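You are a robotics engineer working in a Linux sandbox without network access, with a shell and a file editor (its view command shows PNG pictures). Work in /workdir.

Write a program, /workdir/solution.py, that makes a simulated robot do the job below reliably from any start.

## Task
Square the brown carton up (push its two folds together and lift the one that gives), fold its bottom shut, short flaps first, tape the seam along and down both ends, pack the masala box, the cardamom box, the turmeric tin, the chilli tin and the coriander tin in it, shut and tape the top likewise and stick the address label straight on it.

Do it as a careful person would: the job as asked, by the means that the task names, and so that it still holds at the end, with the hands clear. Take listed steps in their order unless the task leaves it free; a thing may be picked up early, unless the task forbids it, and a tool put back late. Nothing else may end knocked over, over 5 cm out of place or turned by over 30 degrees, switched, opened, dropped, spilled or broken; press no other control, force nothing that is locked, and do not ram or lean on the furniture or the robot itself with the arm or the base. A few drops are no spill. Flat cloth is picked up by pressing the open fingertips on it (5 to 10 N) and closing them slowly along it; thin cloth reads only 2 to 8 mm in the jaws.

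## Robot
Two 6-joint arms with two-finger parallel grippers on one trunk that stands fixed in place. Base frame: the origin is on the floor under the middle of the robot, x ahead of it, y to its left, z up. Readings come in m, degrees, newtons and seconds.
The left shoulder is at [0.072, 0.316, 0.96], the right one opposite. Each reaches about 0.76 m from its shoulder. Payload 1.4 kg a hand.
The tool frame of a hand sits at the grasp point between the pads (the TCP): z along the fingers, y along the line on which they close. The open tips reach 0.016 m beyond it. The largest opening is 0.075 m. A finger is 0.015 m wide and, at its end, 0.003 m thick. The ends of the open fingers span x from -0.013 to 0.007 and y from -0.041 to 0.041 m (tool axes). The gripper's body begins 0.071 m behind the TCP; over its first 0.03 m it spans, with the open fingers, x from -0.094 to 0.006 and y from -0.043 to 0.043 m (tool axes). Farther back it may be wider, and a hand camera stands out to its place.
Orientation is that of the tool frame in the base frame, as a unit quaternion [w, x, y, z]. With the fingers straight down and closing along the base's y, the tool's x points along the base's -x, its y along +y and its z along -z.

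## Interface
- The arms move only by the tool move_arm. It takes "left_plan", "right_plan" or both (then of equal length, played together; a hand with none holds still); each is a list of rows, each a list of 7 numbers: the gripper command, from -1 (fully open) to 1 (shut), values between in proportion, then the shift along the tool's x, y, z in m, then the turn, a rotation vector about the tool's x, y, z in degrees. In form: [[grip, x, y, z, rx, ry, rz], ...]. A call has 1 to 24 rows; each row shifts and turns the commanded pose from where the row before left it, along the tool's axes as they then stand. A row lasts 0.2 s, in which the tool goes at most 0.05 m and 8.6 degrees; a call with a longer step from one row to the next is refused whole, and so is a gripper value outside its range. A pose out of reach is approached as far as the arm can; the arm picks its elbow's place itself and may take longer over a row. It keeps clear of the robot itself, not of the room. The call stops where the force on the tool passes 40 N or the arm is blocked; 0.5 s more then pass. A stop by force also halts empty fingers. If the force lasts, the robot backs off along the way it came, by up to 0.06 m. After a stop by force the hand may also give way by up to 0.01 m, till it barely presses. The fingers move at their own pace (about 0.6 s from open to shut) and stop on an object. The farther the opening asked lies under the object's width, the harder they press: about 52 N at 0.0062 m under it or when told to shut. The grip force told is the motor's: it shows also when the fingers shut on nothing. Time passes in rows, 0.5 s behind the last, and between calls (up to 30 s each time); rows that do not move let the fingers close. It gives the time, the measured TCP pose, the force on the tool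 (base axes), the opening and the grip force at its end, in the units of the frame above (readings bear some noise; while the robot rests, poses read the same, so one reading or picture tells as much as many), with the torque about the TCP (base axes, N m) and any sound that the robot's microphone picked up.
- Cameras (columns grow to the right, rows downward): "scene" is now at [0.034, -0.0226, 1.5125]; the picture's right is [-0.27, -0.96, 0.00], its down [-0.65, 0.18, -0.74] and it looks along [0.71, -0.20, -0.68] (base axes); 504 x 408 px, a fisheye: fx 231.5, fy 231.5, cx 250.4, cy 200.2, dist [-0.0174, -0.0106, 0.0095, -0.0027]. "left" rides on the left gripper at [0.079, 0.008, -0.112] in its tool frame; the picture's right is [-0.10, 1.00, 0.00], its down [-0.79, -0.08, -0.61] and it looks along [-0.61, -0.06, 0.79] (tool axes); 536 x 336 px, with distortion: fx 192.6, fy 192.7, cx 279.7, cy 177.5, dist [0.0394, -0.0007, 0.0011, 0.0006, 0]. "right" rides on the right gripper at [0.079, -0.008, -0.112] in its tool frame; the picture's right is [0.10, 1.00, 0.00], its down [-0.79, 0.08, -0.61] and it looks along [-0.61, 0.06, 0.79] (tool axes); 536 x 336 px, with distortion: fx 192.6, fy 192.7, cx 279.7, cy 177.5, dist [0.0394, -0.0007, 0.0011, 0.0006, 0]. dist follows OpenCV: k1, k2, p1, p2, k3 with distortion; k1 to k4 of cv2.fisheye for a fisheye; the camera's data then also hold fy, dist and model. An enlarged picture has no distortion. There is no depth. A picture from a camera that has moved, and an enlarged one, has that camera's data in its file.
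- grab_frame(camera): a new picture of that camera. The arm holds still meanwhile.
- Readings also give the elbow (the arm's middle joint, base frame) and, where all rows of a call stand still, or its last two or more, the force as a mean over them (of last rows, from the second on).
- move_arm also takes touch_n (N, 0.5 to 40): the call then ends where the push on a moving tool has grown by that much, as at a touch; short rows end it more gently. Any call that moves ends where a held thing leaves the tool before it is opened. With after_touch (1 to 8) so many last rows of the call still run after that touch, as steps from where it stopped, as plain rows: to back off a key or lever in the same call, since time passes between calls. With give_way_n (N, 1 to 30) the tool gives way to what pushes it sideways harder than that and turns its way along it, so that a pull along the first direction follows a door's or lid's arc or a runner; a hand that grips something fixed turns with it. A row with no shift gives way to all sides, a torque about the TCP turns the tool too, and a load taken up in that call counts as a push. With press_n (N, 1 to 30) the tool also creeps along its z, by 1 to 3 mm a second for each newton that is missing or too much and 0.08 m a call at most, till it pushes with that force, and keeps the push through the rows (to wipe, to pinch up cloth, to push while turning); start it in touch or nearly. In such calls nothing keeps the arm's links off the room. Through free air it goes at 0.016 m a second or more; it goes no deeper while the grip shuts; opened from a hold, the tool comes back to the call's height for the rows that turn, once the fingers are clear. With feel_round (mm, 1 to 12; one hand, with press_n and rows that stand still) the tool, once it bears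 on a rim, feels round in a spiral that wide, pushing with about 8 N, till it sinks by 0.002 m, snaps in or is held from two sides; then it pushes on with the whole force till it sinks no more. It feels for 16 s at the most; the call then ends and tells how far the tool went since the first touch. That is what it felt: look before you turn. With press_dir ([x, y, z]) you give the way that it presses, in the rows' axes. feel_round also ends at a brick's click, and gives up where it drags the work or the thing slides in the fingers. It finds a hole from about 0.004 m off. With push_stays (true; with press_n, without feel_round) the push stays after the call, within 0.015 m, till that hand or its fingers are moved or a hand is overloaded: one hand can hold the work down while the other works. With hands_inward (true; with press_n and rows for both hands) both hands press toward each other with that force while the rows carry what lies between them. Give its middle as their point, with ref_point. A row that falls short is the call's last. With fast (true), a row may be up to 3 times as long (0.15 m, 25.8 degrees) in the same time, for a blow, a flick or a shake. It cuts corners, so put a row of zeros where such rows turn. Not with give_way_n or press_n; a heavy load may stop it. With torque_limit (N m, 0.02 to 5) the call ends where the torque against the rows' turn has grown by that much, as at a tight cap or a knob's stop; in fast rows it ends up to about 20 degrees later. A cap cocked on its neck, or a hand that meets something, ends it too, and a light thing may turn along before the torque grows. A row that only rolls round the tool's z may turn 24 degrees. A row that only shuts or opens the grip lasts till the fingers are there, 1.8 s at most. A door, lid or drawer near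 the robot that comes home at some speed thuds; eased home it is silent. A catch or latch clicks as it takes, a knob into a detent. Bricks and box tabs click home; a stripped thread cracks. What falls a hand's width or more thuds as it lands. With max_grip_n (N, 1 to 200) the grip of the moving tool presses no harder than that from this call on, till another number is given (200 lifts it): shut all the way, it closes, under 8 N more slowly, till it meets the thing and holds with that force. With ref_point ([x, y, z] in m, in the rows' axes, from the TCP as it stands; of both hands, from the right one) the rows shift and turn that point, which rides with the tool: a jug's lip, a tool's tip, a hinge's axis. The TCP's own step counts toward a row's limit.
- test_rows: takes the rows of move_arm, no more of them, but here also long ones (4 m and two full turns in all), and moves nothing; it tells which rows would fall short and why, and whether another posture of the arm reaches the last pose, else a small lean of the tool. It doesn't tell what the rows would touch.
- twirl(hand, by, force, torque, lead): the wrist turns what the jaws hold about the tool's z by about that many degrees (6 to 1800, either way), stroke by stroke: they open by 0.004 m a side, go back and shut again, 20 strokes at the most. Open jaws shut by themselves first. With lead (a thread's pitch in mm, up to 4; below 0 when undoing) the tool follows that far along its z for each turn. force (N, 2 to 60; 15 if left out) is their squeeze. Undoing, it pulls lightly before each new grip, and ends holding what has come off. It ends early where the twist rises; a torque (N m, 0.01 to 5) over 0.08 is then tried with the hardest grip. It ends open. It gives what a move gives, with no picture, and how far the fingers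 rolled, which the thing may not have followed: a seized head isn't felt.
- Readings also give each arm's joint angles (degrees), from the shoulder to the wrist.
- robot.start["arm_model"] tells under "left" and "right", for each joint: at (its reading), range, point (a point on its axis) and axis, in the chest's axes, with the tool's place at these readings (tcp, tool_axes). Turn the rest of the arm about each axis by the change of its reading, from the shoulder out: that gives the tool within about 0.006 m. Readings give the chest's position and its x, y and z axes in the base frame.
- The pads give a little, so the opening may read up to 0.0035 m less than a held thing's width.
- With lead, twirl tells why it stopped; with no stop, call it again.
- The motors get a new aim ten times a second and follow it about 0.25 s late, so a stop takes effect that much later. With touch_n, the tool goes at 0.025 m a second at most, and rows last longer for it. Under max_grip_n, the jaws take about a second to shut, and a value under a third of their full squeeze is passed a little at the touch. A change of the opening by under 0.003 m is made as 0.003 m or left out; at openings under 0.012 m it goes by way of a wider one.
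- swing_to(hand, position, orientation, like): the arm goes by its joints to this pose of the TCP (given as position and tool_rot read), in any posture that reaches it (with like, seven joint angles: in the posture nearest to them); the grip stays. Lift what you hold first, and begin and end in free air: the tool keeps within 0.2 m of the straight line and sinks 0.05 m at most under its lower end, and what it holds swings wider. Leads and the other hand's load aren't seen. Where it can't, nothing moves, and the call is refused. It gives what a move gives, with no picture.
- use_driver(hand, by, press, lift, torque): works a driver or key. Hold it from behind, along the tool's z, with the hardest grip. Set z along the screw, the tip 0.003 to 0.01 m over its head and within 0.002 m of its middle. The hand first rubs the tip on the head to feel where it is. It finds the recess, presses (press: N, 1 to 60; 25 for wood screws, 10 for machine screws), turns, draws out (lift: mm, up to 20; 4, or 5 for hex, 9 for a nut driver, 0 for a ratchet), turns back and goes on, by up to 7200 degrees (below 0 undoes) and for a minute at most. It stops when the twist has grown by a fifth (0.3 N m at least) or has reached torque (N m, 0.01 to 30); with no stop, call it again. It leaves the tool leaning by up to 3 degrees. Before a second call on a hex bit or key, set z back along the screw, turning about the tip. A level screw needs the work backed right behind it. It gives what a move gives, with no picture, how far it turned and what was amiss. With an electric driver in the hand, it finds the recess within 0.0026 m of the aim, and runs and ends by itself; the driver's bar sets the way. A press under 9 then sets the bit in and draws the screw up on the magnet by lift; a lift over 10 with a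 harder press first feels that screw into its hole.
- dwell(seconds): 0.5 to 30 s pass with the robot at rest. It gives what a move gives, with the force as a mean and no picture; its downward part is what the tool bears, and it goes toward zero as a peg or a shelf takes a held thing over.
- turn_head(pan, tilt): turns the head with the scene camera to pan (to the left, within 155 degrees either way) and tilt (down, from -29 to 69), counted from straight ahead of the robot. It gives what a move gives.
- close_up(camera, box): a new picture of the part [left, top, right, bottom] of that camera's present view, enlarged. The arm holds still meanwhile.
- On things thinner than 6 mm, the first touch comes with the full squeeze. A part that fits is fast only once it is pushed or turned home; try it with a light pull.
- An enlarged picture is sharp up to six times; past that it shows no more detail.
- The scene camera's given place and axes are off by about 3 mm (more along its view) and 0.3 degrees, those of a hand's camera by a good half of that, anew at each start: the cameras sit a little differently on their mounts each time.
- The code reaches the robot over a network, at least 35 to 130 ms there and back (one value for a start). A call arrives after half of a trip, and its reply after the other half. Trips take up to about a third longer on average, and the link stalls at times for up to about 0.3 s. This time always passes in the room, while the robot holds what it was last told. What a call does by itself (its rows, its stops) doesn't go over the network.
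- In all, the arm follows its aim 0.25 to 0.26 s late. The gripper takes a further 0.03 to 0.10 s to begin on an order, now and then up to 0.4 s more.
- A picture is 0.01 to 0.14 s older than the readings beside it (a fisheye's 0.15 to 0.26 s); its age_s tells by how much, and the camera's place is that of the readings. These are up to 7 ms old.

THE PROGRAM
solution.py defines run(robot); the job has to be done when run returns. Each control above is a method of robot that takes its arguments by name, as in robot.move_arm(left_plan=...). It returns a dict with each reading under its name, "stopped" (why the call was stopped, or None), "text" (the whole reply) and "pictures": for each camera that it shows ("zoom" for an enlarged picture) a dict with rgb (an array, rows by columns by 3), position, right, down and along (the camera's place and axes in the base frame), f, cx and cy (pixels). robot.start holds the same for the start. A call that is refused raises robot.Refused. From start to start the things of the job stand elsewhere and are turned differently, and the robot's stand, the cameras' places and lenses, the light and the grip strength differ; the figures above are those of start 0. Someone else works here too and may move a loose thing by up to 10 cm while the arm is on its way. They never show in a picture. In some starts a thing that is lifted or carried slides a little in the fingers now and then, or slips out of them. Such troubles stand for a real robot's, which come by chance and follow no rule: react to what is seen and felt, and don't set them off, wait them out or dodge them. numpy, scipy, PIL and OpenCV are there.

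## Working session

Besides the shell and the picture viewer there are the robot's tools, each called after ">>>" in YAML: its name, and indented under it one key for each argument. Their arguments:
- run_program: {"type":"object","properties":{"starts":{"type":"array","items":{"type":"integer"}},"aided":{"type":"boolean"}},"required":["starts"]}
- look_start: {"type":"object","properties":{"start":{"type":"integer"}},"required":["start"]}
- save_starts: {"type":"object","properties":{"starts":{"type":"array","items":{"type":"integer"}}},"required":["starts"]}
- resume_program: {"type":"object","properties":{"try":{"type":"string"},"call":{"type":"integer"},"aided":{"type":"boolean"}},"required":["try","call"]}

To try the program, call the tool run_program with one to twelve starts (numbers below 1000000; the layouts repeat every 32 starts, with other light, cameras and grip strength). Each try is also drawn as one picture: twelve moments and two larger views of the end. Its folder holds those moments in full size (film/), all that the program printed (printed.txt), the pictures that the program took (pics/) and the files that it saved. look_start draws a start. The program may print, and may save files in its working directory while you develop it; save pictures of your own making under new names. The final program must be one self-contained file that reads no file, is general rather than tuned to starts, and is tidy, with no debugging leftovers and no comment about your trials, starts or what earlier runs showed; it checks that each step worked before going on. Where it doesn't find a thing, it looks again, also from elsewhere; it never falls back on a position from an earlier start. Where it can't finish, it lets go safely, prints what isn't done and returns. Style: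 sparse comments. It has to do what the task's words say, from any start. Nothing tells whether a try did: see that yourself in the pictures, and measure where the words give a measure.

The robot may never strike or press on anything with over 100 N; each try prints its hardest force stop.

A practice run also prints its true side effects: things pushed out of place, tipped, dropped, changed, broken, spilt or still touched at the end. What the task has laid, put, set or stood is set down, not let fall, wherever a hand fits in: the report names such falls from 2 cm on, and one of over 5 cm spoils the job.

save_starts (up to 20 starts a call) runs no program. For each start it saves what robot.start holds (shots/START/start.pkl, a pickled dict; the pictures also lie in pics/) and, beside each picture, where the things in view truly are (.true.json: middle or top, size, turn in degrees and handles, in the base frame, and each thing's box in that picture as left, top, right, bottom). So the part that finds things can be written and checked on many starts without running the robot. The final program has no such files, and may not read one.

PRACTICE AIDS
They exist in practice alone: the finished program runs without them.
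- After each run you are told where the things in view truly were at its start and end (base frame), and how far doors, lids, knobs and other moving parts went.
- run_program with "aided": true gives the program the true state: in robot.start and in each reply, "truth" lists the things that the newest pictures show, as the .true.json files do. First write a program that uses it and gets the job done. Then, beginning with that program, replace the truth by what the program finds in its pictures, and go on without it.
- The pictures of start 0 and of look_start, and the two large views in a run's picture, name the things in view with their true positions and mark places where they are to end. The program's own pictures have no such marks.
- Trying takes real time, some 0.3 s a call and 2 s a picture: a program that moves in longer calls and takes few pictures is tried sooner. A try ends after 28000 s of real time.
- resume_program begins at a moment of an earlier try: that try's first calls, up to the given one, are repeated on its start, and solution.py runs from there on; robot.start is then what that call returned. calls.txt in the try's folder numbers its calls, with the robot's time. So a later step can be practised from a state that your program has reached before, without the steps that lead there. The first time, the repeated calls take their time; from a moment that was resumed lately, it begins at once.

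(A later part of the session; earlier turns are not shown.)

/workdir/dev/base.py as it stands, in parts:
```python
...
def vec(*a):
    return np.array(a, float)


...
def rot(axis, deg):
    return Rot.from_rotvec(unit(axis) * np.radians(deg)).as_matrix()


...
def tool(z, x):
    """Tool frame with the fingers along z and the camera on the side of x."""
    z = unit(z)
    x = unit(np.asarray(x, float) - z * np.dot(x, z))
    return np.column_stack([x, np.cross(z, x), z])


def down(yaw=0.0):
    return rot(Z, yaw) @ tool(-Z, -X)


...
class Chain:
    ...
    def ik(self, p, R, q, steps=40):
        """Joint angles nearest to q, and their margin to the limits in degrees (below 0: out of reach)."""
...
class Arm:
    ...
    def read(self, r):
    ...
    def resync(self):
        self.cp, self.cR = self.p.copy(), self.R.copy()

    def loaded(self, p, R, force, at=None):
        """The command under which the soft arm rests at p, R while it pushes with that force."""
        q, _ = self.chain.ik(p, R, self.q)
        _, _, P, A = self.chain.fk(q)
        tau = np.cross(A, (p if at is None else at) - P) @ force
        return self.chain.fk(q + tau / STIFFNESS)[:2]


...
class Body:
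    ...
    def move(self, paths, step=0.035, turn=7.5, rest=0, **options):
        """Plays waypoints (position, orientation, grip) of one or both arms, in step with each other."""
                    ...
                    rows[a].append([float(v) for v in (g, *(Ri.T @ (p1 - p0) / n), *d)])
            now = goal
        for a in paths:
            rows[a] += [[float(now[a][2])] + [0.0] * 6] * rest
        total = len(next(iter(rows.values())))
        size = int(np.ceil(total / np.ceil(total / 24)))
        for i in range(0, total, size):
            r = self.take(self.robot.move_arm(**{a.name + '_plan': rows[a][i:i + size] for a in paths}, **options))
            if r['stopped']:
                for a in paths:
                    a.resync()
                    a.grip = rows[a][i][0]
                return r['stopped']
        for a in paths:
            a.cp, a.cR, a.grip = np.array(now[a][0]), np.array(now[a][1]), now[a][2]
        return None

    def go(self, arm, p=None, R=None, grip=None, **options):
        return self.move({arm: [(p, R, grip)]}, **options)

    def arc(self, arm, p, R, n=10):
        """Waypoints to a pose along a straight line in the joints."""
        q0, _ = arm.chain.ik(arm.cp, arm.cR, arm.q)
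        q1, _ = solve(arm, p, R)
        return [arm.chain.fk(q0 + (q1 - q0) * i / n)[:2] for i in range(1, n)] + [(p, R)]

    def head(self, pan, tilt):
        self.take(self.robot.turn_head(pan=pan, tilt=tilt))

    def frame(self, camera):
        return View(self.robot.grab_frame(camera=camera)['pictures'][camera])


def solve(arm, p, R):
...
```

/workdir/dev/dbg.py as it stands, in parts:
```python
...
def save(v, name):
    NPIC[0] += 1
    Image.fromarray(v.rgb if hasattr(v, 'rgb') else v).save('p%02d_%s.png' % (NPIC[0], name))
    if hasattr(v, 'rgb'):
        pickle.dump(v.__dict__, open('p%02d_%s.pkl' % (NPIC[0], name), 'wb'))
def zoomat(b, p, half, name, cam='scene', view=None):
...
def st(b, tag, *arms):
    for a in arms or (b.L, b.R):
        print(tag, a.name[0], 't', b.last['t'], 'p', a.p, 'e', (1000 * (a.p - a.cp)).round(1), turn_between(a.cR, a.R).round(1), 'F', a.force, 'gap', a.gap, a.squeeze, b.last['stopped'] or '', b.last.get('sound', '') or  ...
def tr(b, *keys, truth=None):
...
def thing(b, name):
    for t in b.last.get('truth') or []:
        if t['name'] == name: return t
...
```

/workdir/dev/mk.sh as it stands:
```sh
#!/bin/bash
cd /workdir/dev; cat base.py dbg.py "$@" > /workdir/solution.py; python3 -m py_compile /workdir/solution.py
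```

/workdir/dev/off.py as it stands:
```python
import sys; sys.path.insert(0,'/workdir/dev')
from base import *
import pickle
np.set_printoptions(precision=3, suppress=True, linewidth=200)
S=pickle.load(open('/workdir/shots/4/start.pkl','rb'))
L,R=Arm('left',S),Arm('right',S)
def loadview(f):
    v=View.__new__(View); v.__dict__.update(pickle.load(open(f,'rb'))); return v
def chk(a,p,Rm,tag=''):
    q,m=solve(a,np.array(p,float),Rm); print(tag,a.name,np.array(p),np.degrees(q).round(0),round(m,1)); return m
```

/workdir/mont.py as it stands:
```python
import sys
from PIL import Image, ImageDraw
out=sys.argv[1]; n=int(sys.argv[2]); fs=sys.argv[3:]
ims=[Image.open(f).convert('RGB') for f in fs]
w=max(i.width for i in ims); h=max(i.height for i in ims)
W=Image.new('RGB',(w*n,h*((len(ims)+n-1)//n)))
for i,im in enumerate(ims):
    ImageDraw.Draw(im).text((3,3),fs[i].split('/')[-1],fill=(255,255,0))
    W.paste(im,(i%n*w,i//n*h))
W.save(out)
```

View /tmp/a.png

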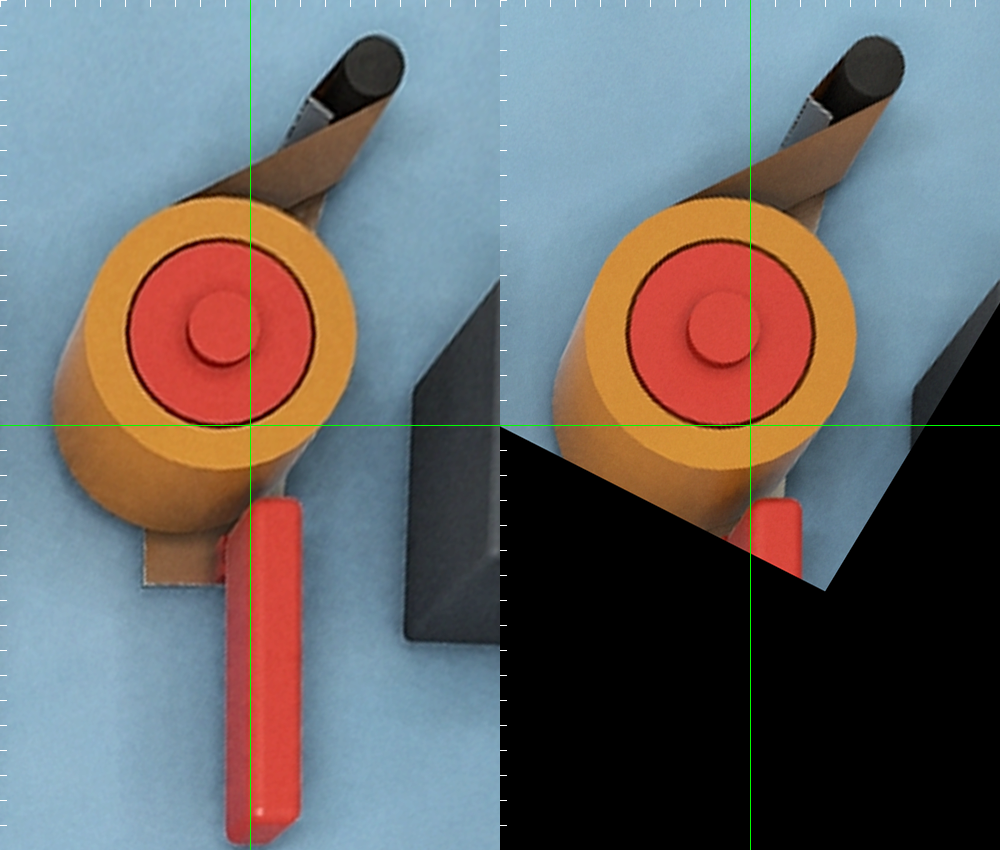

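```bash
cd /workdir/dev; cat > t3.py <<'EOF'
from off import *
import itertools
ROLLER=vec(0.1425,-0.0505,0)
def gunR(t,g):
    # travel direction t, forward lean g
    fw=-Z*np.cos(np.radians(g))-t*np.sin(np.radians(g)); tr=-t*np.cos(np.radians(g))+Z*np.sin(np.radians(g))
    return np.column_stack([fw,tr,np.cross(fw,tr)])
def grasp(al,rev):
    if rev: return vec(-0.045,-0.0178,0), rot(Y,-al)@tool(-Z,X)
    return vec(-0.085+0.0005*al,-0.0178,0), rot(Y,-al)@tool(-Z,-X)
def marg(arm,c,psi,al,rev,g0=0):
    t=rot(Z,psi)@X; gp,gR=grasp(al,rev); m=99; q=None; out=[]
    for s,z,g in((-.122,.80,g0),(-.12,.86,g0),(.11,.86,45),(.122,.80,50),(.13,.80,15)):
        G=gunR(t,g); r=vec(c[0],c[1],z)+s*t
        p=r+G@(gp-ROLLER); q,mm=solve(arm,p,G@gR) if q is None else arm.chain.ik(p,G@gR,q,15)
        m=min(m,mm); out.append(np.degrees(q).round())
        if m<0: break
    return m,out
if __name__=='__main__':
  for rev,als in((0,(30,45,60)),(1,(0,20))):
    for al in als:
        res=[]
        for psi in range(-180,180,20):
            for c in itertools.product((0.32,0.4,0.48),(-0.15,0,0.15)):
                m,o=marg(R,c,psi,al,rev)
                if m>0: res.append((round(m),psi,c))
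        print(rev,al,sorted(res,reverse=True)[:14],flush=True)
EOF
time python3 t3.py
```

```text
0 30 []
0 45 []
0 60 []
1 0 [(39, 140, (0.48, 0.15)), (35, 140, (0.4, 0.15)), (30, 120, (0.48, 0)), (29, 140, (0.32, 0.15)), (26, 100, (0.48, 0)), (25, 120, (0.4, 0)), (25, 100, (0.48, -0.15)), (22, 160, (0.48, 0.15)), (22, 120, (0.32, 0.15)), (20, 160, (0.4, 0.15)), (20, 160, (0.32, 0.15)), (17, 140, (0.48, 0)), (17, 100, (0.4, 0)), (16, 140, (0.32, 0))]
1 20 [(52, 160, (0.4, 0.15)), (46, 140, (0.48, 0)), (43, 140, (0.48, 0.15)), (42, 160, (0.32, 0.15)), (35, 140, (0.4, 0.15)), (35, 140, (0.4, 0)), (35, 120, (0.48, -0.15)), (35, -180, (0.32, 0.15)), (30, 120, (0.48, 0)), (28, 160, (0.48, 0)), (28, 160, (0.32, 0)), (27, 140, (0.32, 0.15)), (26, 160, (0.4, 0)), (25, 140, (0.32, 0))]
real	0m13.471s
user	0m13.480s
sys	0m0.063s
```

```bash
cd /workdir/dev; cat > t4.py <<'EOF'
from t3 import *
def solve2(arm,p,Rm):
    h=-arm.side*np.arctan2(p[1]-0.3*arm.side,p[0]-0.06); best=(None,-1e9)
    for j4,j5,j6 in ((30,90,0),(30,140,90),(30,40,-90),(30,140,-90),(30,40,90),(-30,140,90),(-30,40,-90)):
        q,m=arm.chain.ik(p,Rm,np.r_[h,np.radians([35,80,j4,j5,j6])],25)
        if m>best[1]: best=(q,m)
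        if m>0: break
    return best
def marg(arm,c,psi,al,rev,g0):
    t=rot(Z,psi)@X; gp,gR=grasp(al,rev); m=99; q=None; out=[]
    for s,z,g in((-.122,.81,g0),(-.12,.86,g0),(0,.86,35),(.11,.86,45),(.122,.81,45),(.13,.81,g0)):
        G=gunR(t,g); r=vec(c[0],c[1],z)+s*t
        p=r+G@(gp-ROLLER); q,mm=solve2(arm,p,G@gR) if q is None else arm.chain.ik(p,G@gR,q,15)
        m=min(m,mm); out.append(np.degrees(q).round())
        if m<0: break
    return m,out
if __name__=='__main__':
  for g0 in (15,25):
    for al in (15,30,45,60):
        res=[]
        for psi in list(range(90,271,15)):
            for c in itertools.product((0.35,0.42,0.5),(-0.3,-0.15,0,0.15)):
                m,o=marg(R,c,psi,al,0,g0)
                if m>0: res.append((round(m),psi,c))
        print(g0,al,sorted(res,reverse=True)[:10],flush=True)
EOF
time python3 t4.py
```

```text
15 15 [(9, 180, (0.42, -0.15)), (6, 195, (0.42, 0))]
15 30 [(9, 180, (0.42, -0.15)), (2, 150, (0.5, -0.3)), (0, 195, (0.35, 0))]
15 45 [(10, 180, (0.42, -0.15))]
15 60 [(2, 180, (0.42, -0.15)), (1, 165, (0.42, -0.3))]
25 15 [(9, 180, (0.5, -0.15)), (9, 180, (0.42, -0.15)), (6, 195, (0.42, 0)), (2, 210, (0.35, 0)), (1, 165, (0.5, -0.3))]
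25 30 [(19, 210, (0.35, 0)), (19, 165, (0.5, -0.3)), (15, 180, (0.5, -0.15)), (9, 180, (0.42, -0.15)), (7, 195, (0.42, 0)), (4, 210, (0.35, 0.15)), (2, 150, (0.5, -0.3)), (0, 195, (0.35, 0))]
25 45 [(17, 165, (0.5, -0.3)), (16, 210, (0.35, 0)), (14, 180, (0.5, -0.15)), (10, 195, (0.42, 0)), (10, 180, (0.42, -0.15)), (5, 210, (0.35, 0.15)), (4, 210, (0.42, 0)), (3, 195, (0.42, -0.15)), (0, 225, (0.35, 0))]
25 60 [(16, 210, (0.35, 0)), (16, 180, (0.5, -0.15)), (16, 165, (0.5, -0.3)), (14, 195, (0.42, -0.15)), (12, 225, (0.35, 0)), (12, 210, (0.42, 0)), (4, 180, (0.5, -0.3)), (3, 195, (0.42, 0)), (2, 180, (0.42, -0.15)), (1, 210, (0.42, -0.15))]
real	0m20.383s
user	0m20.364s
sys	0m0.100s
```

```bash
cd /workdir/dev; python3 - <<'EOF'
s=open('base.py').read()
s=s.replace("""            if r['stopped']:
                for a in paths:
                    a.resync()
                    a.grip = rows[a][i][0]
                return r['stopped']
""","""            why = r['stopped'] or next((k for k in r if 'out of reach' in k), None)
            if why:
                for a in paths:
                    a.resync()
                    a.grip = rows[a][i][0]
                return why
""")
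open('base.py','w').write(s)
EOF
cat > gunlib.py <<'EOF'
ROLLER = vec(0.1425, -0.0505, 0)
def gunR(t, g):
    fw = -Z * np.cos(np.radians(g)) - t * np.sin(np.radians(g)); tr = -t * np.cos(np.radians(g)) + Z * np.sin(np.radians(g))
    return np.column_stack([fw, tr, np.cross(fw, tr)])
def names(T): return [t['name'] for t in T or []]
EOF
cat > e7.py <<'EOF'
def run(robot):
    b = Body(robot); L, R = b.L, b.R
    g = thing(b, 'red tape gun'); print(g)
    c = np.array(g['centre']); G = rot(Z, g['yaw'])
    h = c + G @ vec(-0.085, -0.0178, -0.003); Rg = down(g['yaw'])
    b.head(0, 55)
    b.move({R: [(h + vec(0, 0, 0.12), Rg, -0.6), (h,)]}); b.go(R, grip=1)
    b.go(R, R.cp + 0.08 * Z, step=0.02)
    b.move({R: [(vec(0.36, -0.15, 0.85), down(92)), (vec(0.36, -0.15, 0.778),)]}, step=0.02)
    b.go(R, grip=-0.6); b.go(R, R.cp + 0.1 * Z)
    b.go(R, R=down(0)); g = thing(b, 'red tape gun'); print(g)
    c = np.array(g['centre']); G = rot(Z, g['yaw'])
    GP, GR = vec(-0.047, -0.0178, -0.004), tool(-Z, X)
    h = c + G @ GP
    b.move({R: [(h + 0.1 * Z, G @ GR), (h - 0.003 * Z,)]}); b.go(R, grip=1); st(b, 'regrasp', R)
    b.go(R, R.cp + 0.12 * Z, step=0.02)
    t = rot(Z, 100) @ X
    def pose(r, gam):
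        G = gunR(t, gam); return r + G @ (GP - ROLLER), G @ GR
    r0 = vec(0.46, -0.12, 0.753 + 0.012)
    b.move({R: b.arc(R, *pose(r0 + 0.08 * Z, 20))}, rest=3); st(b, 'up', R); print(thing(b, 'red tape gun'))
    b.move({L: [(vec(0.34, 0.16, 0.85), rot(X, -25) @ down(), 1), (vec(0.34, 0.16, 0.765),)]})
    b.move({L: [L.loaded(vec(0.34, 0.16, 0.765), L.cR, -15 * Z)]}); st(b, 'pin', L)
    zoomat(b, r0 + 0.1 * Z, 70, 'above')
    for dz in (0.04, 0.02, 0.0, -0.02, -0.04):
        b.move({R: [pose(r0 + dz * Z, 20)]}, step=0.008, rest=2); st(b, dz, R)
    zoomat(b, r0, 30, 'down'); print(names(b.truth))
    for s in (0.03, 0.06, 0.09, 0.12, 0.16):
        b.move({R: [pose(r0 - 0.04 * Z + s * t, 20)]}, step=0.008, rest=2); st(b, s, R); print(R.torque)
        if s in (0.06, 0.16): zoomat(b, r0 + s * t / 2, 40, 'roll')
    print(names(b.truth)); tr(b, 'brown carton', 'red tape gun')
EOF
./mk.sh gunlib.py e7.py
```

```text
(no output)
```

>>> run_program:
  starts: [28]
  aided: true

```text
start 28: the program ran to its end; ended at 50 s after 30 calls; force stops 0; side effects: spice carton left bottom is still touched; tape gun is still touched; picture: runs/016_start28/film.png
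truly, at the start (base frame, m): brown carton middle [0.415, 0.075, 0.742], turned -90.0 degrees; masala box middle [0.49, 0.444, 0.758], turned -144.0 degrees; brown carton inside top [0.37, 0.075, 0.818], turned -90.0 degrees; cardamom box middle [0.553, 0.277, 0.758], turned 27.0 degrees; turmeric tin middle [0.27, 0.364, 0.76], turned -55.0 degrees; chilli tin middle [0.374, 0.37, 0.76], turned 18.0 degrees; coriander tin middle [0.624, 0.187, 0.76], turned -115.0 degrees; address label middle [0.405, -0.43, 0.815], turned -90.0 degrees; label feeder middle [0.431, -0.43, 0.777], turned -90.0 degrees; red tape gun middle [0.438, -0.281, 0.769], turned 2.0 degrees; brown carton left bottom flap middle [0.33, 0.11, 0.748], turned to 0.0 degrees (shut 90.0, open 0.0); brown carton left wall middle [0.415, 0.11, 0.748], turned to 2.0 degrees (shut 90.0, open 0.0); brown carton front bottom flap middle [0.326, 0.075, 0.742], turned to 0.0 degrees (shut 90.0, open 0.0); brown carton left top flap middle [0.5, 0.11, 0.748], turned to 0.0 degrees (shut 90.0, open 0.0); brown carton right bottom flap middle [0.33, -0.11, 0.744], turned to -0.0 degrees (shut 90.0, open 0.0); brown carton front top flap middle [0.504, 0.075, 0.742], turned to 0.0 degrees (shut 90.0, open 0.0)
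truly, at the end (base frame, m): brown carton middle [0.419, 0.075, 0.742], turned -89.0 degrees; masala box middle [0.49, 0.444, 0.758], turned -144.0 degrees; brown carton inside top [0.375, 0.074, 0.818], turned -89.0 degrees; cardamom box middle [0.553, 0.277, 0.758], turned 27.0 degrees; turmeric tin middle [0.27, 0.364, 0.76], turned -55.0 degrees; chilli tin middle [0.374, 0.37, 0.76], turned 18.0 degrees; coriander tin middle [0.624, 0.187, 0.76], turned -115.0 degrees; address label middle [0.405, -0.43, 0.815], turned -90.0 degrees; brown carton left bottom flap middle [0.334, 0.108, 0.748], turned to 0.3 degrees (shut 90.0, open 0.0); red tape gun middle [0.445, 0.038, 0.915], turned -81.0 degrees; brown carton left wall middle [0.419, 0.11, 0.748], turned to 2.0 degrees (shut 90.0, open 0.0); brown carton front bottom flap middle [0.331, 0.073, 0.742], turned to -0.0 degrees (shut 90.0, open 0.0); brown carton left top flap middle [0.504, 0.111, 0.748], turned to 0.0 degrees (shut 90.0, open 0.0); brown carton front top flap middle [0.508, 0.076, 0.742], turned to 0.0 degrees (shut 90.0, open 0.0); brown carton back bottom flap middle [0.333, -0.077, 0.751], turned to 0.5 degrees (shut 90.0, open 0.0); brown carton back wall middle [0.422, -0.075, 0.751], turned to 178.0 degrees (shut 90.0, open 0.0)
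truly, parts that move: brown carton left bottom flap turns from 90 (shut) to 0 (open) degrees: 0 at the start, 0 to 0.4 on the way, 0.3 at the end; brown carton left wall turns from 90 (shut) to 0 (open) degrees: 2 at the start, 2 to 2 on the way, 2 at the end; brown carton front bottom flap turns from 90 (shut) to 0 (open) degrees: 0 at the start, 0 to 0.1 on the way, -0 at the end; brown carton left top flap turns from 90 (shut) to 0 (open) degrees: 0 at the start, 0 to 0 on the way, 0 at the end; brown carton right bottom flap turns from 90 (shut) to 0 (open) degrees: -0 at the start, -0.1 to -0 on the way, -0.1 at the end; brown carton front top flap turns from 90 (shut) to 0 (open) degrees: 0 at the start, 0 to 0 on the way, 0 at the end; brown carton right wall turns from 90 (shut) to 0 (open) degrees: 2 at the start, 2 to 2 on the way, 2 at the end; brown carton back bottom flap turns from 90 (shut) to 0 (open) degrees: 0 at the start, 0 to 0.5 on the way, 0.5 at the end
7] e [ -2.1   2.4 -19.6] [-2.   3.3 -0.2] F [ 3.94  2.4  -4.38] gap 0.0218 58.2  
{'name': 'red tape gun', 'centre': [0.455, -0.125, 0.953], 'size': [0.307, 0.125, 0.058], 'yaw': -103.0, 'tilt': 81, 'foot_top_z': [0.785, 1.121], 'handles': [[0.459, -0.074, 1.033]]}
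pin l t 31.3 p [0.3416 0.1662 0.7599] e [ -4.7 -10.    7.5] [ 3.6  1.6 -1.3] F [-1.1  0.1  8.1] gap 0.0 45.0  
0.04 r t 33.5 p [ 0.4549 -0.0848  0.9778] e [ -3.1   0.9 -16.5] [-1.8  3.  -0.2] F [-0.38 -0.52 -1.5 ] gap 0.0218 58.4  
0.02 r t 35.2 p [ 0.4579 -0.0852  0.9756] e [-0.1  0.5  1.3] [-0.1 -0.4  0.2] F [-0.5  -0.61  3.99] gap 0.0218 58.0  
0.0 r t 36.8 p [ 0.4605 -0.0855  0.9745] e [ 2.5  0.2 20.2] [ 1.3 -4.1  1. ] F [-1.31 -0.33  8.54] gap 0.0218 58.2  
-0.02 r t 38.4 p [ 0.4623 -0.0838  0.9728] e [ 4.3  1.9 38.5] [ 2.6 -7.5  1.3] F [-1.34 -0.92 13.34] gap 0.0218 57.7  
-0.04 r t 39.9 p [ 0.4637 -0.0804  0.9621] e [ 5.7  5.3 47.8] [ 2.1 -9.3 -0.1] F [ 1.53  1.22 25.76] gap 0.0218 57.7  
['brown carton', 'masala box', 'brown carton inside', 'cardamom box', 'turmeric tin', 'chilli tin', 'coriander tin', 'address label', 'brown carton left bottom flap', 'red tape gun', 'brown carton left wall', 'brown carton front bottom flap', 'brown carton left top flap', 'brown carton front top flap', 'brown carton back top flap', 'brown carton back wall']
0.03 r t 42.0 p [ 0.4592 -0.0551  0.9656] e [ 6.4  1.1 51.3] [  2.8 -10.   -1.8] F [ 0.98 -2.28 18.36] gap 0.0221 57.9  
[-1.26  0.09  0.1 ]
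0.06 r t 43.8 p [ 0.4532 -0.0246  0.9663] e [ 5.6  2.  52. ] [  2.6 -10.2  -0.4] F [ 0.57 -2.26 17.37] gap 0.0221 58.1  
[-1.09 -0.12  0.08]
0.09 r t 45.8 p [0.4481 0.0054 0.9666] e [ 5.7  2.5 52.3] [  2.3 -10.    0.5] F [ 0.51 -2.38 16.65] gap 0.0221 57.8  
[-1.05 -0.36  0.06]
0.12 r t 47.6 p [0.4427 0.0361 0.9669] e [ 5.5  3.7 52.6] [ 2.1 -9.5  1.1] F [ 0.27 -2.44 17.02] gap 0.0221 58.0  
[-0.97 -0.33 -0.01]
0.16 r t 49.5 p [0.435  0.0773 0.9672] e [ 4.8  5.5 52.9] [ 1.5 -9.3  2.4] F [ 0.19 -2.48 18.73] gap 0.0221 58.4  
[-0.96 -0.3   0.03]
['brown carton', 'masala box', 'brown carton inside', 'cardamom box', 'turmeric tin', 'chilli tin', 'coriander tin', 'address label', 'brown carton left bottom flap', 'red tape gun', 'brown carton left wall', 'brown carton front bottom flap', 'brown carton left top flap', 'brown carton front top flap', 'brown carton back bottom flap', 'brown carton back wall']
   truth: brown carton [0.419, 0.075, 0.742] yaw -89.0 tilt 0; red tape gun [0.445, 0.038, 0.915] yaw -81.0 tilt 90
```

```bash
cd /workdir; head -5 runs/016_start28/printed.txt | cut -c1-260; python3 mont.py /tmp/a.png 2 runs/016_start28/p0[1-7]*.png
```

```text
{'name': 'red tape gun', 'centre': [0.438, -0.281, 0.769], 'size': [0.307, 0.125, 0.058], 'yaw': 2.0, 'tilt': 0, 'foot_top_z': [0.74, 0.798], 'handles': [[0.346, -0.302, 0.769]]}
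{'name': 'red tape gun', 'centre': [0.341, -0.075, 0.78], 'size': [0.307, 0.125, 0.058], 'yaw': 91.0, 'tilt': 2, 'foot_top_z': [0.745, 0.815], 'handles': [[0.36, -0.168, 0.777]]}
regrasp r t 19.6 p [ 0.3579 -0.1246  0.7717] e [-1.7 -2.9 -1.3] [ 0.2 -0.2 -0.2] F [-1.04 -1.16  2.36] gap 0.0221 57.1  
up r t 28.1 p [ 0.4559 -0.0833  1.0147] e [ -2.1   2.4 -19.6] [-2.   3.3 -0.2] F [ 3.94  2.4  -4.38] gap 0.0218 58.2  
{'name': 'red tape gun', 'centre': [0.455, -0.125, 0.953], 'size': [0.307, 0.125, 0.058], 'yaw': -103.0, 'tilt': 81, 'foot_top_z': [0.785, 1.121], 'handles': [[0.459, -0.074, 1.033]]}
```

View /tmp/a.png

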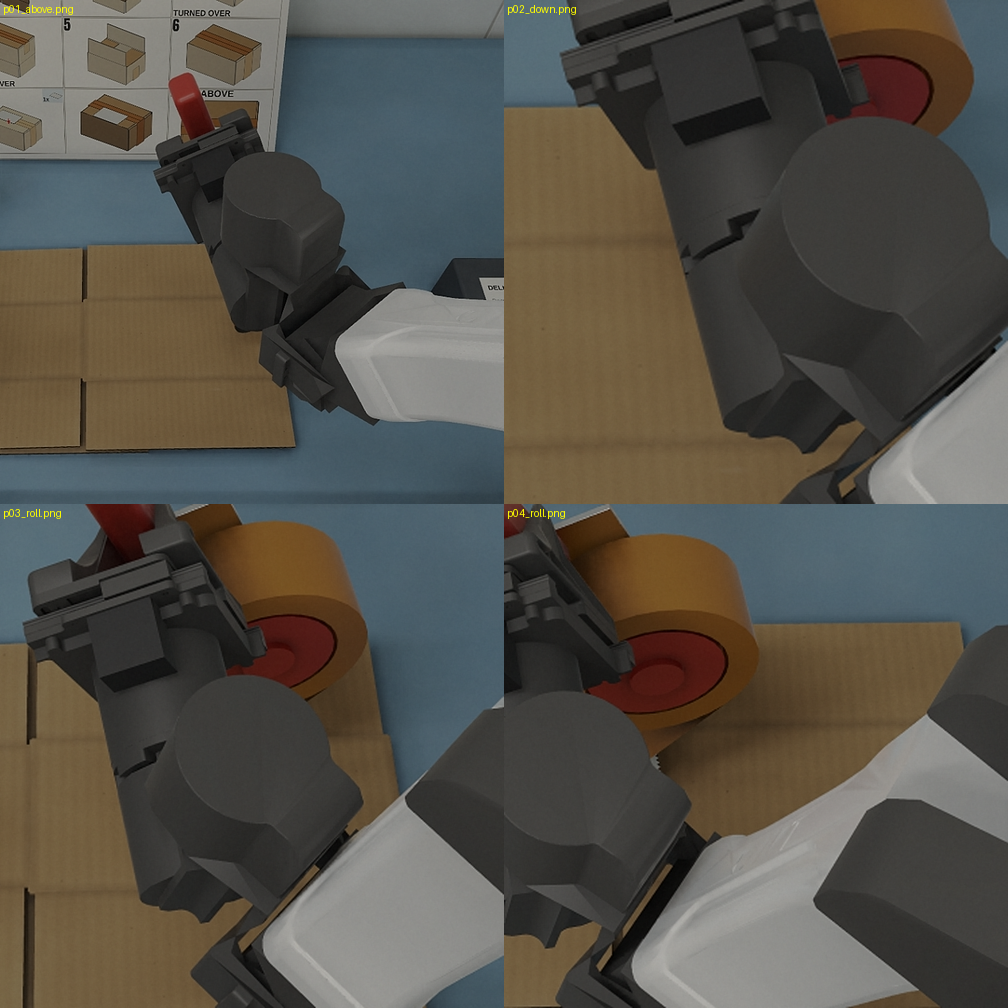

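```bash
cd /workdir; python3 -c "
from PIL import Image
im=Image.open('runs/016_start28/film.png'); im.crop((0,600,1280,1000)).save('/tmp/a.png')"; cat runs/016_start28/calls.txt | cut -c1-120 | tail -22
```

```text
9 18.5 s move_arm
10 19.6 s move_arm
11 21.4 s move_arm
12 24.8 s move_arm
13 28.1 s move_arm
14 30.5 s move_arm
15 31.3 s move_arm
16 31.4 s grab_frame
17 31.4 s close_up
18 33.5 s move_arm
19 35.2 s move_arm
20 36.8 s move_arm
21 38.4 s move_arm
22 39.9 s move_arm
23 40.0 s close_up
24 42.0 s move_arm
25 43.8 s move_arm
26 43.9 s close_up
27 45.8 s move_arm
28 47.6 s move_arm
29 49.5 s move_arm
30 49.6 s close_up
```

View /tmp/a.png

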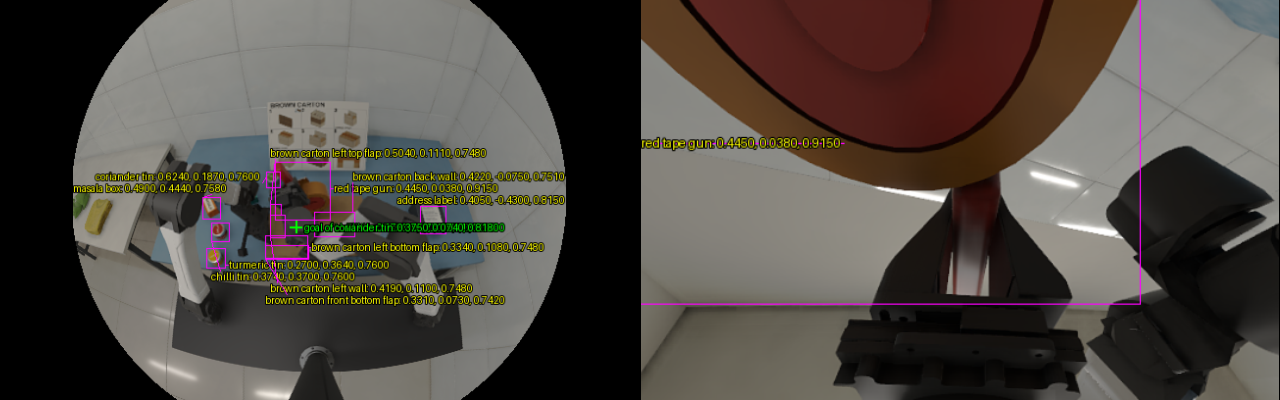

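```bash
cd /workdir/dev; cat > e8.py <<'EOF'
def run(robot):
    print(list(robot.start.keys()))
    import os; print(os.getcwd(), os.path.exists('/workdir/shots'), os.listdir('.'))
    b = Body(robot); L, R = b.L, b.R
    GP, GR = vec(-0.047, -0.0178, -0.004), tool(-Z, X)
    t = rot(Z, 100) @ X
    def pose(r, gam):
        G = gunR(t, gam); return r + G @ (GP - ROLLER), G @ GR
    r0 = vec(0.46, -0.12, 0.753 + 0.012)
    R.cp, R.cR = pose(r0 - 0.04 * Z + 0.16 * t, 20)
    for dz in (0.02, 0.06, 0.1, 0.14):
        b.move({R: [pose(r0 + dz * Z + 0.16 * t, 20)]}, step=0.008, rest=2); st(b, dz, R)
    zoomat(b, r0 + 0.08 * t, 45, 'roll')
EOF
./mk.sh gunlib.py e8.py
```

```text
(no output)
```

>>> resume_program:
  try: "016_start28"
  call: 29
  aided: true

```text
start 28: the program ran to its end; ended at 58 s after 6 calls; force stops 0; side effects: spice carton left bottom is still touched; tape gun is still touched; picture: runs/017_start28/film.png
truly, at the start (base frame, m): brown carton middle [0.415, 0.075, 0.742], turned -90.0 degrees; masala box middle [0.49, 0.444, 0.758], turned -144.0 degrees; brown carton inside top [0.37, 0.075, 0.818], turned -90.0 degrees; cardamom box middle [0.553, 0.277, 0.758], turned 27.0 degrees; turmeric tin middle [0.27, 0.364, 0.76], turned -55.0 degrees; chilli tin middle [0.374, 0.37, 0.76], turned 18.0 degrees; coriander tin middle [0.624, 0.187, 0.76], turned -115.0 degrees; address label middle [0.405, -0.43, 0.815], turned -90.0 degrees; label feeder middle [0.431, -0.43, 0.777], turned -90.0 degrees; red tape gun middle [0.438, -0.281, 0.769], turned 2.0 degrees; brown carton left bottom flap middle [0.33, 0.11, 0.748], turned to 0.0 degrees (shut 90.0, open 0.0); brown carton left wall middle [0.415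, 0.11, 0.748], turned to 2.0 degrees (shut 90.0, open 0.0); brown carton front bottom flap middle [0.326, 0.075, 0.742], turned to 0.0 degrees (shut 90.0, open 0.0); brown carton left top flap middle [0.5, 0.11, 0.748], turned to 0.0 degrees (shut 90.0, open 0.0); brown carton right bottom flap middle [0.33, -0.11, 0.744], turned to -0.0 degrees (shut 90.0, open 0.0); brown carton front top flap middle [0.504, 0.075, 0.742], turned to 0.0 degrees (shut 90.0, open 0.0)
truly, at the end (base frame, m): brown carton middle [0.419, 0.075, 0.742], turned -89.0 degrees; masala box middle [0.49, 0.444, 0.758], turned -144.0 degrees; brown carton inside top [0.375, 0.074, 0.818], turned -89.0 degrees; cardamom box middle [0.553, 0.277, 0.758], turned 27.0 degrees; turmeric tin middle [0.27, 0.364, 0.76], turned -55.0 degrees; chilli tin middle [0.374, 0.37, 0.76], turned 18.0 degrees; coriander tin middle [0.624, 0.187, 0.76], turned -115.0 degrees; brown carton left bottom flap middle [0.334, 0.108, 0.748], turned to 0.3 degrees (shut 90.0, open 0.0); red tape gun middle [0.428, 0.031, 1.023], turned -103.0 degrees; brown carton left wall middle [0.419, 0.11, 0.748], turned to 2.0 degrees (shut 90.0, open 0.0); brown carton front bottom flap middle [0.331, 0.073, 0.742], turned to -0.0 degrees (shut 90.0, open 0.0); brown carton left top flap middle [0.504, 0.111, 0.748], turned to 0.0 degrees (shut 90.0, open 0.0); brown carton front top flap middle [0.508, 0.076, 0.742], turned to 0.0 degrees (shut 90.0, open 0.0); brown carton back bottom flap middle [0.333, -0.077, 0.751], turned to 0.5 degrees (shut 90.0, open 0.0); brown carton back wall middle [0.422, -0.075, 0.751], turned to 178.0 degrees (shut 90.0, open 0.0); brown carton back top flap middle [0.511, -0.073, 0.751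], turned to 0.4 degrees (shut 90.0, open 0.0)
truly, parts that move: brown carton left bottom flap turns from 90 (shut) to 0 (open) degrees: 0 at the start, 0 to 0.4 on the way, 0.3 at the end; brown carton left wall turns from 90 (shut) to 0 (open) degrees: 2 at the start, 2 to 2 on the way, 2 at the end; brown carton front bottom flap turns from 90 (shut) to 0 (open) degrees: 0 at the start, 0 to 0.1 on the way, -0 at the end; brown carton left top flap turns from 90 (shut) to 0 (open) degrees: 0 at the start, 0 to 0 on the way, 0 at the end; brown carton right bottom flap turns from 90 (shut) to 0 (open) degrees: -0 at the start, -0.1 to -0 on the way, -0.1 at the end; brown carton front top flap turns from 90 (shut) to 0 (open) degrees: 0 at the start, 0 to 0 on the way, 0 at the end; brown carton right wall turns from 90 (shut) to 0 (open) degrees: 2 at the start, 2 to 2 on the way, 2 at the end; brown carton back bottom flap turns from 90 (shut) to 0 (open) degrees: 0 at the start, 0 to 0.5 on the way, 0.5 at the end
['stopped', 'text', 't', 'left_position', 'left_tool_rot', 'left_contact_force', 'left_mean force', 'left_wrist_torque', 'left_finger_gap', 'left_gripper_force', 'left_joint angles', 'left_elbow', 'right_position', 'right_tool_rot', 'right_contact_force', 'right_mean force', 'right_wrist_torque', 'right_finger_gap', 'right_gripper_force', 'right_joint angles', 'right_elbow', "right joints allow a turn about the tool's z of", 'chest position', 'chest axes', 'head pan, tilt', 'truth', 'pictures', 'arm_model']
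/workdir/runs/017_start28 True ['.link', 'solution.py', 'printed.txt']
0.02 r t 52.1 p [0.431  0.0731 0.974 ] e [ 0.8  1.3 -0.3] [-0.4 -0.9  0.9] F [ 0.76  0.32 -2.89] gap 0.0218 58.4  
0.06 r t 54.1 p [0.4293 0.0721 1.0014] e [ -0.9   0.3 -12.9] [-1.2  1.  -0.7] F [ 0.5  -0.39 -7.13] gap 0.0218 57.8  
0.1 r t 56.1 p [0.43   0.0725 1.0419] e [ -0.2   0.7 -12.4] [-1.2  1.  -0.6] F [ 0.66 -0.06 -7.32] gap 0.0218 58.0  
0.14 r t 58.0 p [0.4302 0.0732 1.082 ] e [ -0.    1.4 -12.3] [-1.1  0.9 -0.4] F [ 0.16 -0.44 -6.97] gap 0.0218 58.5
```

```bash
cd /workdir; python3 -c "
from PIL import Image
im=Image.open('runs/017_start28/film.png').crop((0,600,640,1000)); a=Image.open('runs/017_start28/p01_roll.png'); o=Image.new('RGB',(1144,504)); o.paste(a,(0,0)); o.paste(im,(504,0)); o.save('/tmp/a.png')"
```

```text
(no output)
```

View /tmp/a.png

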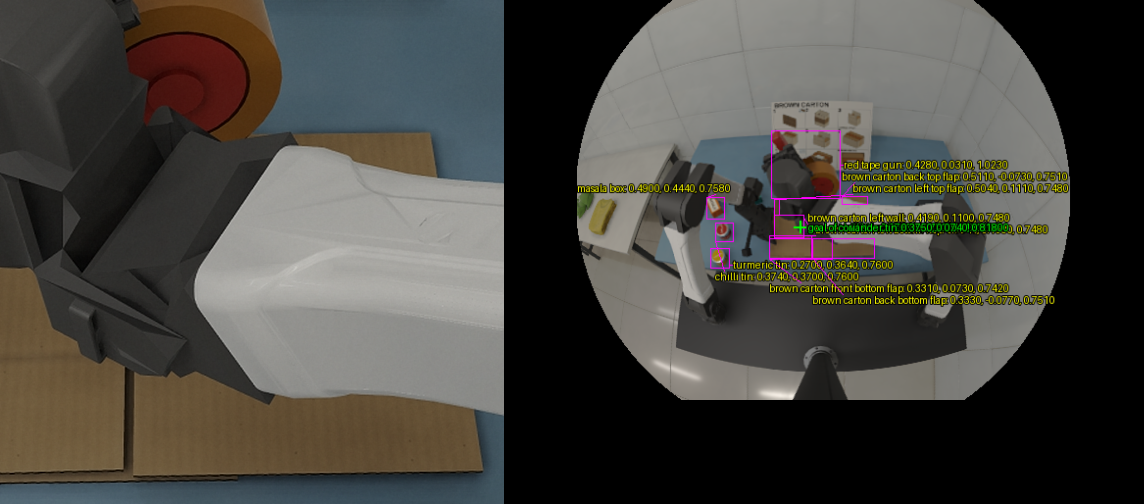

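```bash
cd /workdir/dev; cat ../runs/017_start28/calls.txt | tail -8; cat > e8.py <<'EOF'
def run(robot):
    b = Body(robot); L, R = b.L, b.R
    GP, GR = vec(-0.047, -0.0178, -0.004), tool(-Z, X)
    t = rot(Z, 100) @ X
    def pose(r, gam):
        G = gunR(t, gam); return r + G @ (GP - ROLLER), G @ GR
    r0 = vec(0.46, -0.12, 0.753 + 0.012)
    R.cp, R.cR = pose(r0 + 0.14 * Z + 0.16 * t, 20)
    save(b.frame('left'), 'left'); save(b.frame('right'), 'right')
    b.move({R: [pose(vec(0.56, 0.05, 0.94), 20)]}, step=0.008, rest=2); st(b, 'fw', R)
    zoomat(b, r0 + 0.08 * t, 60, 'roll')
    b.move({R: [pose(vec(0.56, -0.25, 0.94), 20)]}, step=0.015, rest=2); st(b, 'right', R)
    zoomat(b, r0 + 0.08 * t, 60, 'roll')
EOF
./mk.sh gunlib.py e8.py
```

```text
28 47.6 s move_arm
29 49.5 s move_arm
30 52.1 s move_arm
31 54.1 s move_arm
32 56.1 s move_arm
33 58.0 s move_arm
34 58.1 s grab_frame
35 58.2 s close_up
```

>>> resume_program:
  try: "017_start28"
  call: 33
  aided: true

```text
start 28: the program ran to its end; ended at 68 s after 7 calls; force stops 0; side effects: spice carton left bottom is still touched; tape gun is still touched; picture: runs/018_start28/film.png
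truly, at the start (base frame, m): brown carton middle [0.415, 0.075, 0.742], turned -90.0 degrees; masala box middle [0.49, 0.444, 0.758], turned -144.0 degrees; brown carton inside top [0.37, 0.075, 0.818], turned -90.0 degrees; cardamom box middle [0.553, 0.277, 0.758], turned 27.0 degrees; turmeric tin middle [0.27, 0.364, 0.76], turned -55.0 degrees; chilli tin middle [0.374, 0.37, 0.76], turned 18.0 degrees; coriander tin middle [0.624, 0.187, 0.76], turned -115.0 degrees; address label middle [0.405, -0.43, 0.815], turned -90.0 degrees; label feeder middle [0.431, -0.43, 0.777], turned -90.0 degrees; red tape gun middle [0.438, -0.281, 0.769], turned 2.0 degrees; brown carton left bottom flap middle [0.33, 0.11, 0.748], turned to 0.0 degrees (shut 90.0, open 0.0); brown carton left wall middle [0.415, 0.11, 0.748], turned to 2.0 degrees (shut 90.0, open 0.0); brown carton front bottom flap middle [0.326, 0.075, 0.742], turned to 0.0 degrees (shut 90.0, open 0.0); brown carton left top flap middle [0.5, 0.11, 0.748], turned to 0.0 degrees (shut 90.0, open 0.0); brown carton right bottom flap middle [0.33, -0.11, 0.744], turned to -0.0 degrees (shut 90.0, open 0.0); brown carton front top flap middle [0.504, 0.075, 0.742], turned to 0.0 degrees (shut 90.0, open 0.0)
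truly, at the end (base frame, m): brown carton middle [0.419, 0.075, 0.742], turned -89.0 degrees; masala box middle [0.49, 0.444, 0.758], turned -144.0 degrees; brown carton inside top [0.375, 0.074, 0.818], turned -89.0 degrees; cardamom box middle [0.553, 0.277, 0.758], turned 27.0 degrees; turmeric tin middle [0.27, 0.364, 0.76], turned -55.0 degrees; chilli tin middle [0.374, 0.37, 0.76], turned 18.0 degrees; coriander tin middle [0.624, 0.187, 0.76], turned -115.0 degrees; address label middle [0.405, -0.43, 0.815], turned -90.0 degrees; brown carton left bottom flap middle [0.334, 0.108, 0.748], turned to 0.3 degrees (shut 90.0, open 0.0); red tape gun middle [0.544, -0.257, 1.041], turned -119.0 degrees; brown carton left wall middle [0.419, 0.11, 0.748], turned to 2.0 degrees (shut 90.0, open 0.0); brown carton front bottom flap middle [0.331, 0.073, 0.742], turned to -0.0 degrees (shut 90.0, open 0.0); brown carton left top flap middle [0.504, 0.111, 0.748], turned to 0.0 degrees (shut 90.0, open 0.0); brown carton front top flap middle [0.508, 0.076, 0.742], turned to 0.0 degrees (shut 90.0, open 0.0); brown carton back bottom flap middle [0.333, -0.077, 0.751], turned to 0.5 degrees (shut 90.0, open 0.0); brown carton back wall middle [0.422, -0.075, 0.751], turned to 178.0 degrees (shut 90.0, open 0.0)
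truly, parts that move: brown carton left bottom flap turns from 90 (shut) to 0 (open) degrees: 0 at the start, 0 to 0.3 on the way, 0.3 at the end; brown carton left wall turns from 90 (shut) to 0 (open) degrees: 2 at the start, 2 to 2 on the way, 2 at the end; brown carton front bottom flap turns from 90 (shut) to 0 (open) degrees: 0 at the start, 0 to 0 on the way, -0 at the end; brown carton left top flap turns from 90 (shut) to 0 (open) degrees: 0 at the start, 0 to 0 on the way, 0 at the end; brown carton right bottom flap turns from 90 (shut) to 0 (open) degrees: -0 at the start, -0 to -0 on the way, -0 at the end; brown carton front top flap turns from 90 (shut) to 0 (open) degrees: 0 at the start, 0 to 0 on the way, 0 at the end; brown carton back bottom flap turns from 90 (shut) to 0 (open) degrees: 0.5 at the start, 0.5 to 0.5 on the way, 0.5 at the end; brown carton back wall turns from 90 (shut) to 0 (open) degrees: 178 at the start, 178 to 178 on the way, 178 at the end
fw r t 62.8 p [0.5564 0.0805 1.1178] e [ -1.6  -3.8 -11.5] [-0.5  1.5 -0.3] F [-5.05 -5.71 -6.06] gap 0.0218 58.1  
right r t 68.0 p [ 0.5546 -0.2204  1.1024] e [ -3.4  -4.7 -26.9] [-1.5  4.8  0.9] F [ 4.52  0.65 -2.91] gap 0.0218 58.0
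```

```bash
cd /workdir; python3 mont.py /tmp/a.png 2 runs/018_start28/p0[1-7]*.png
```

```text
(no output)
```

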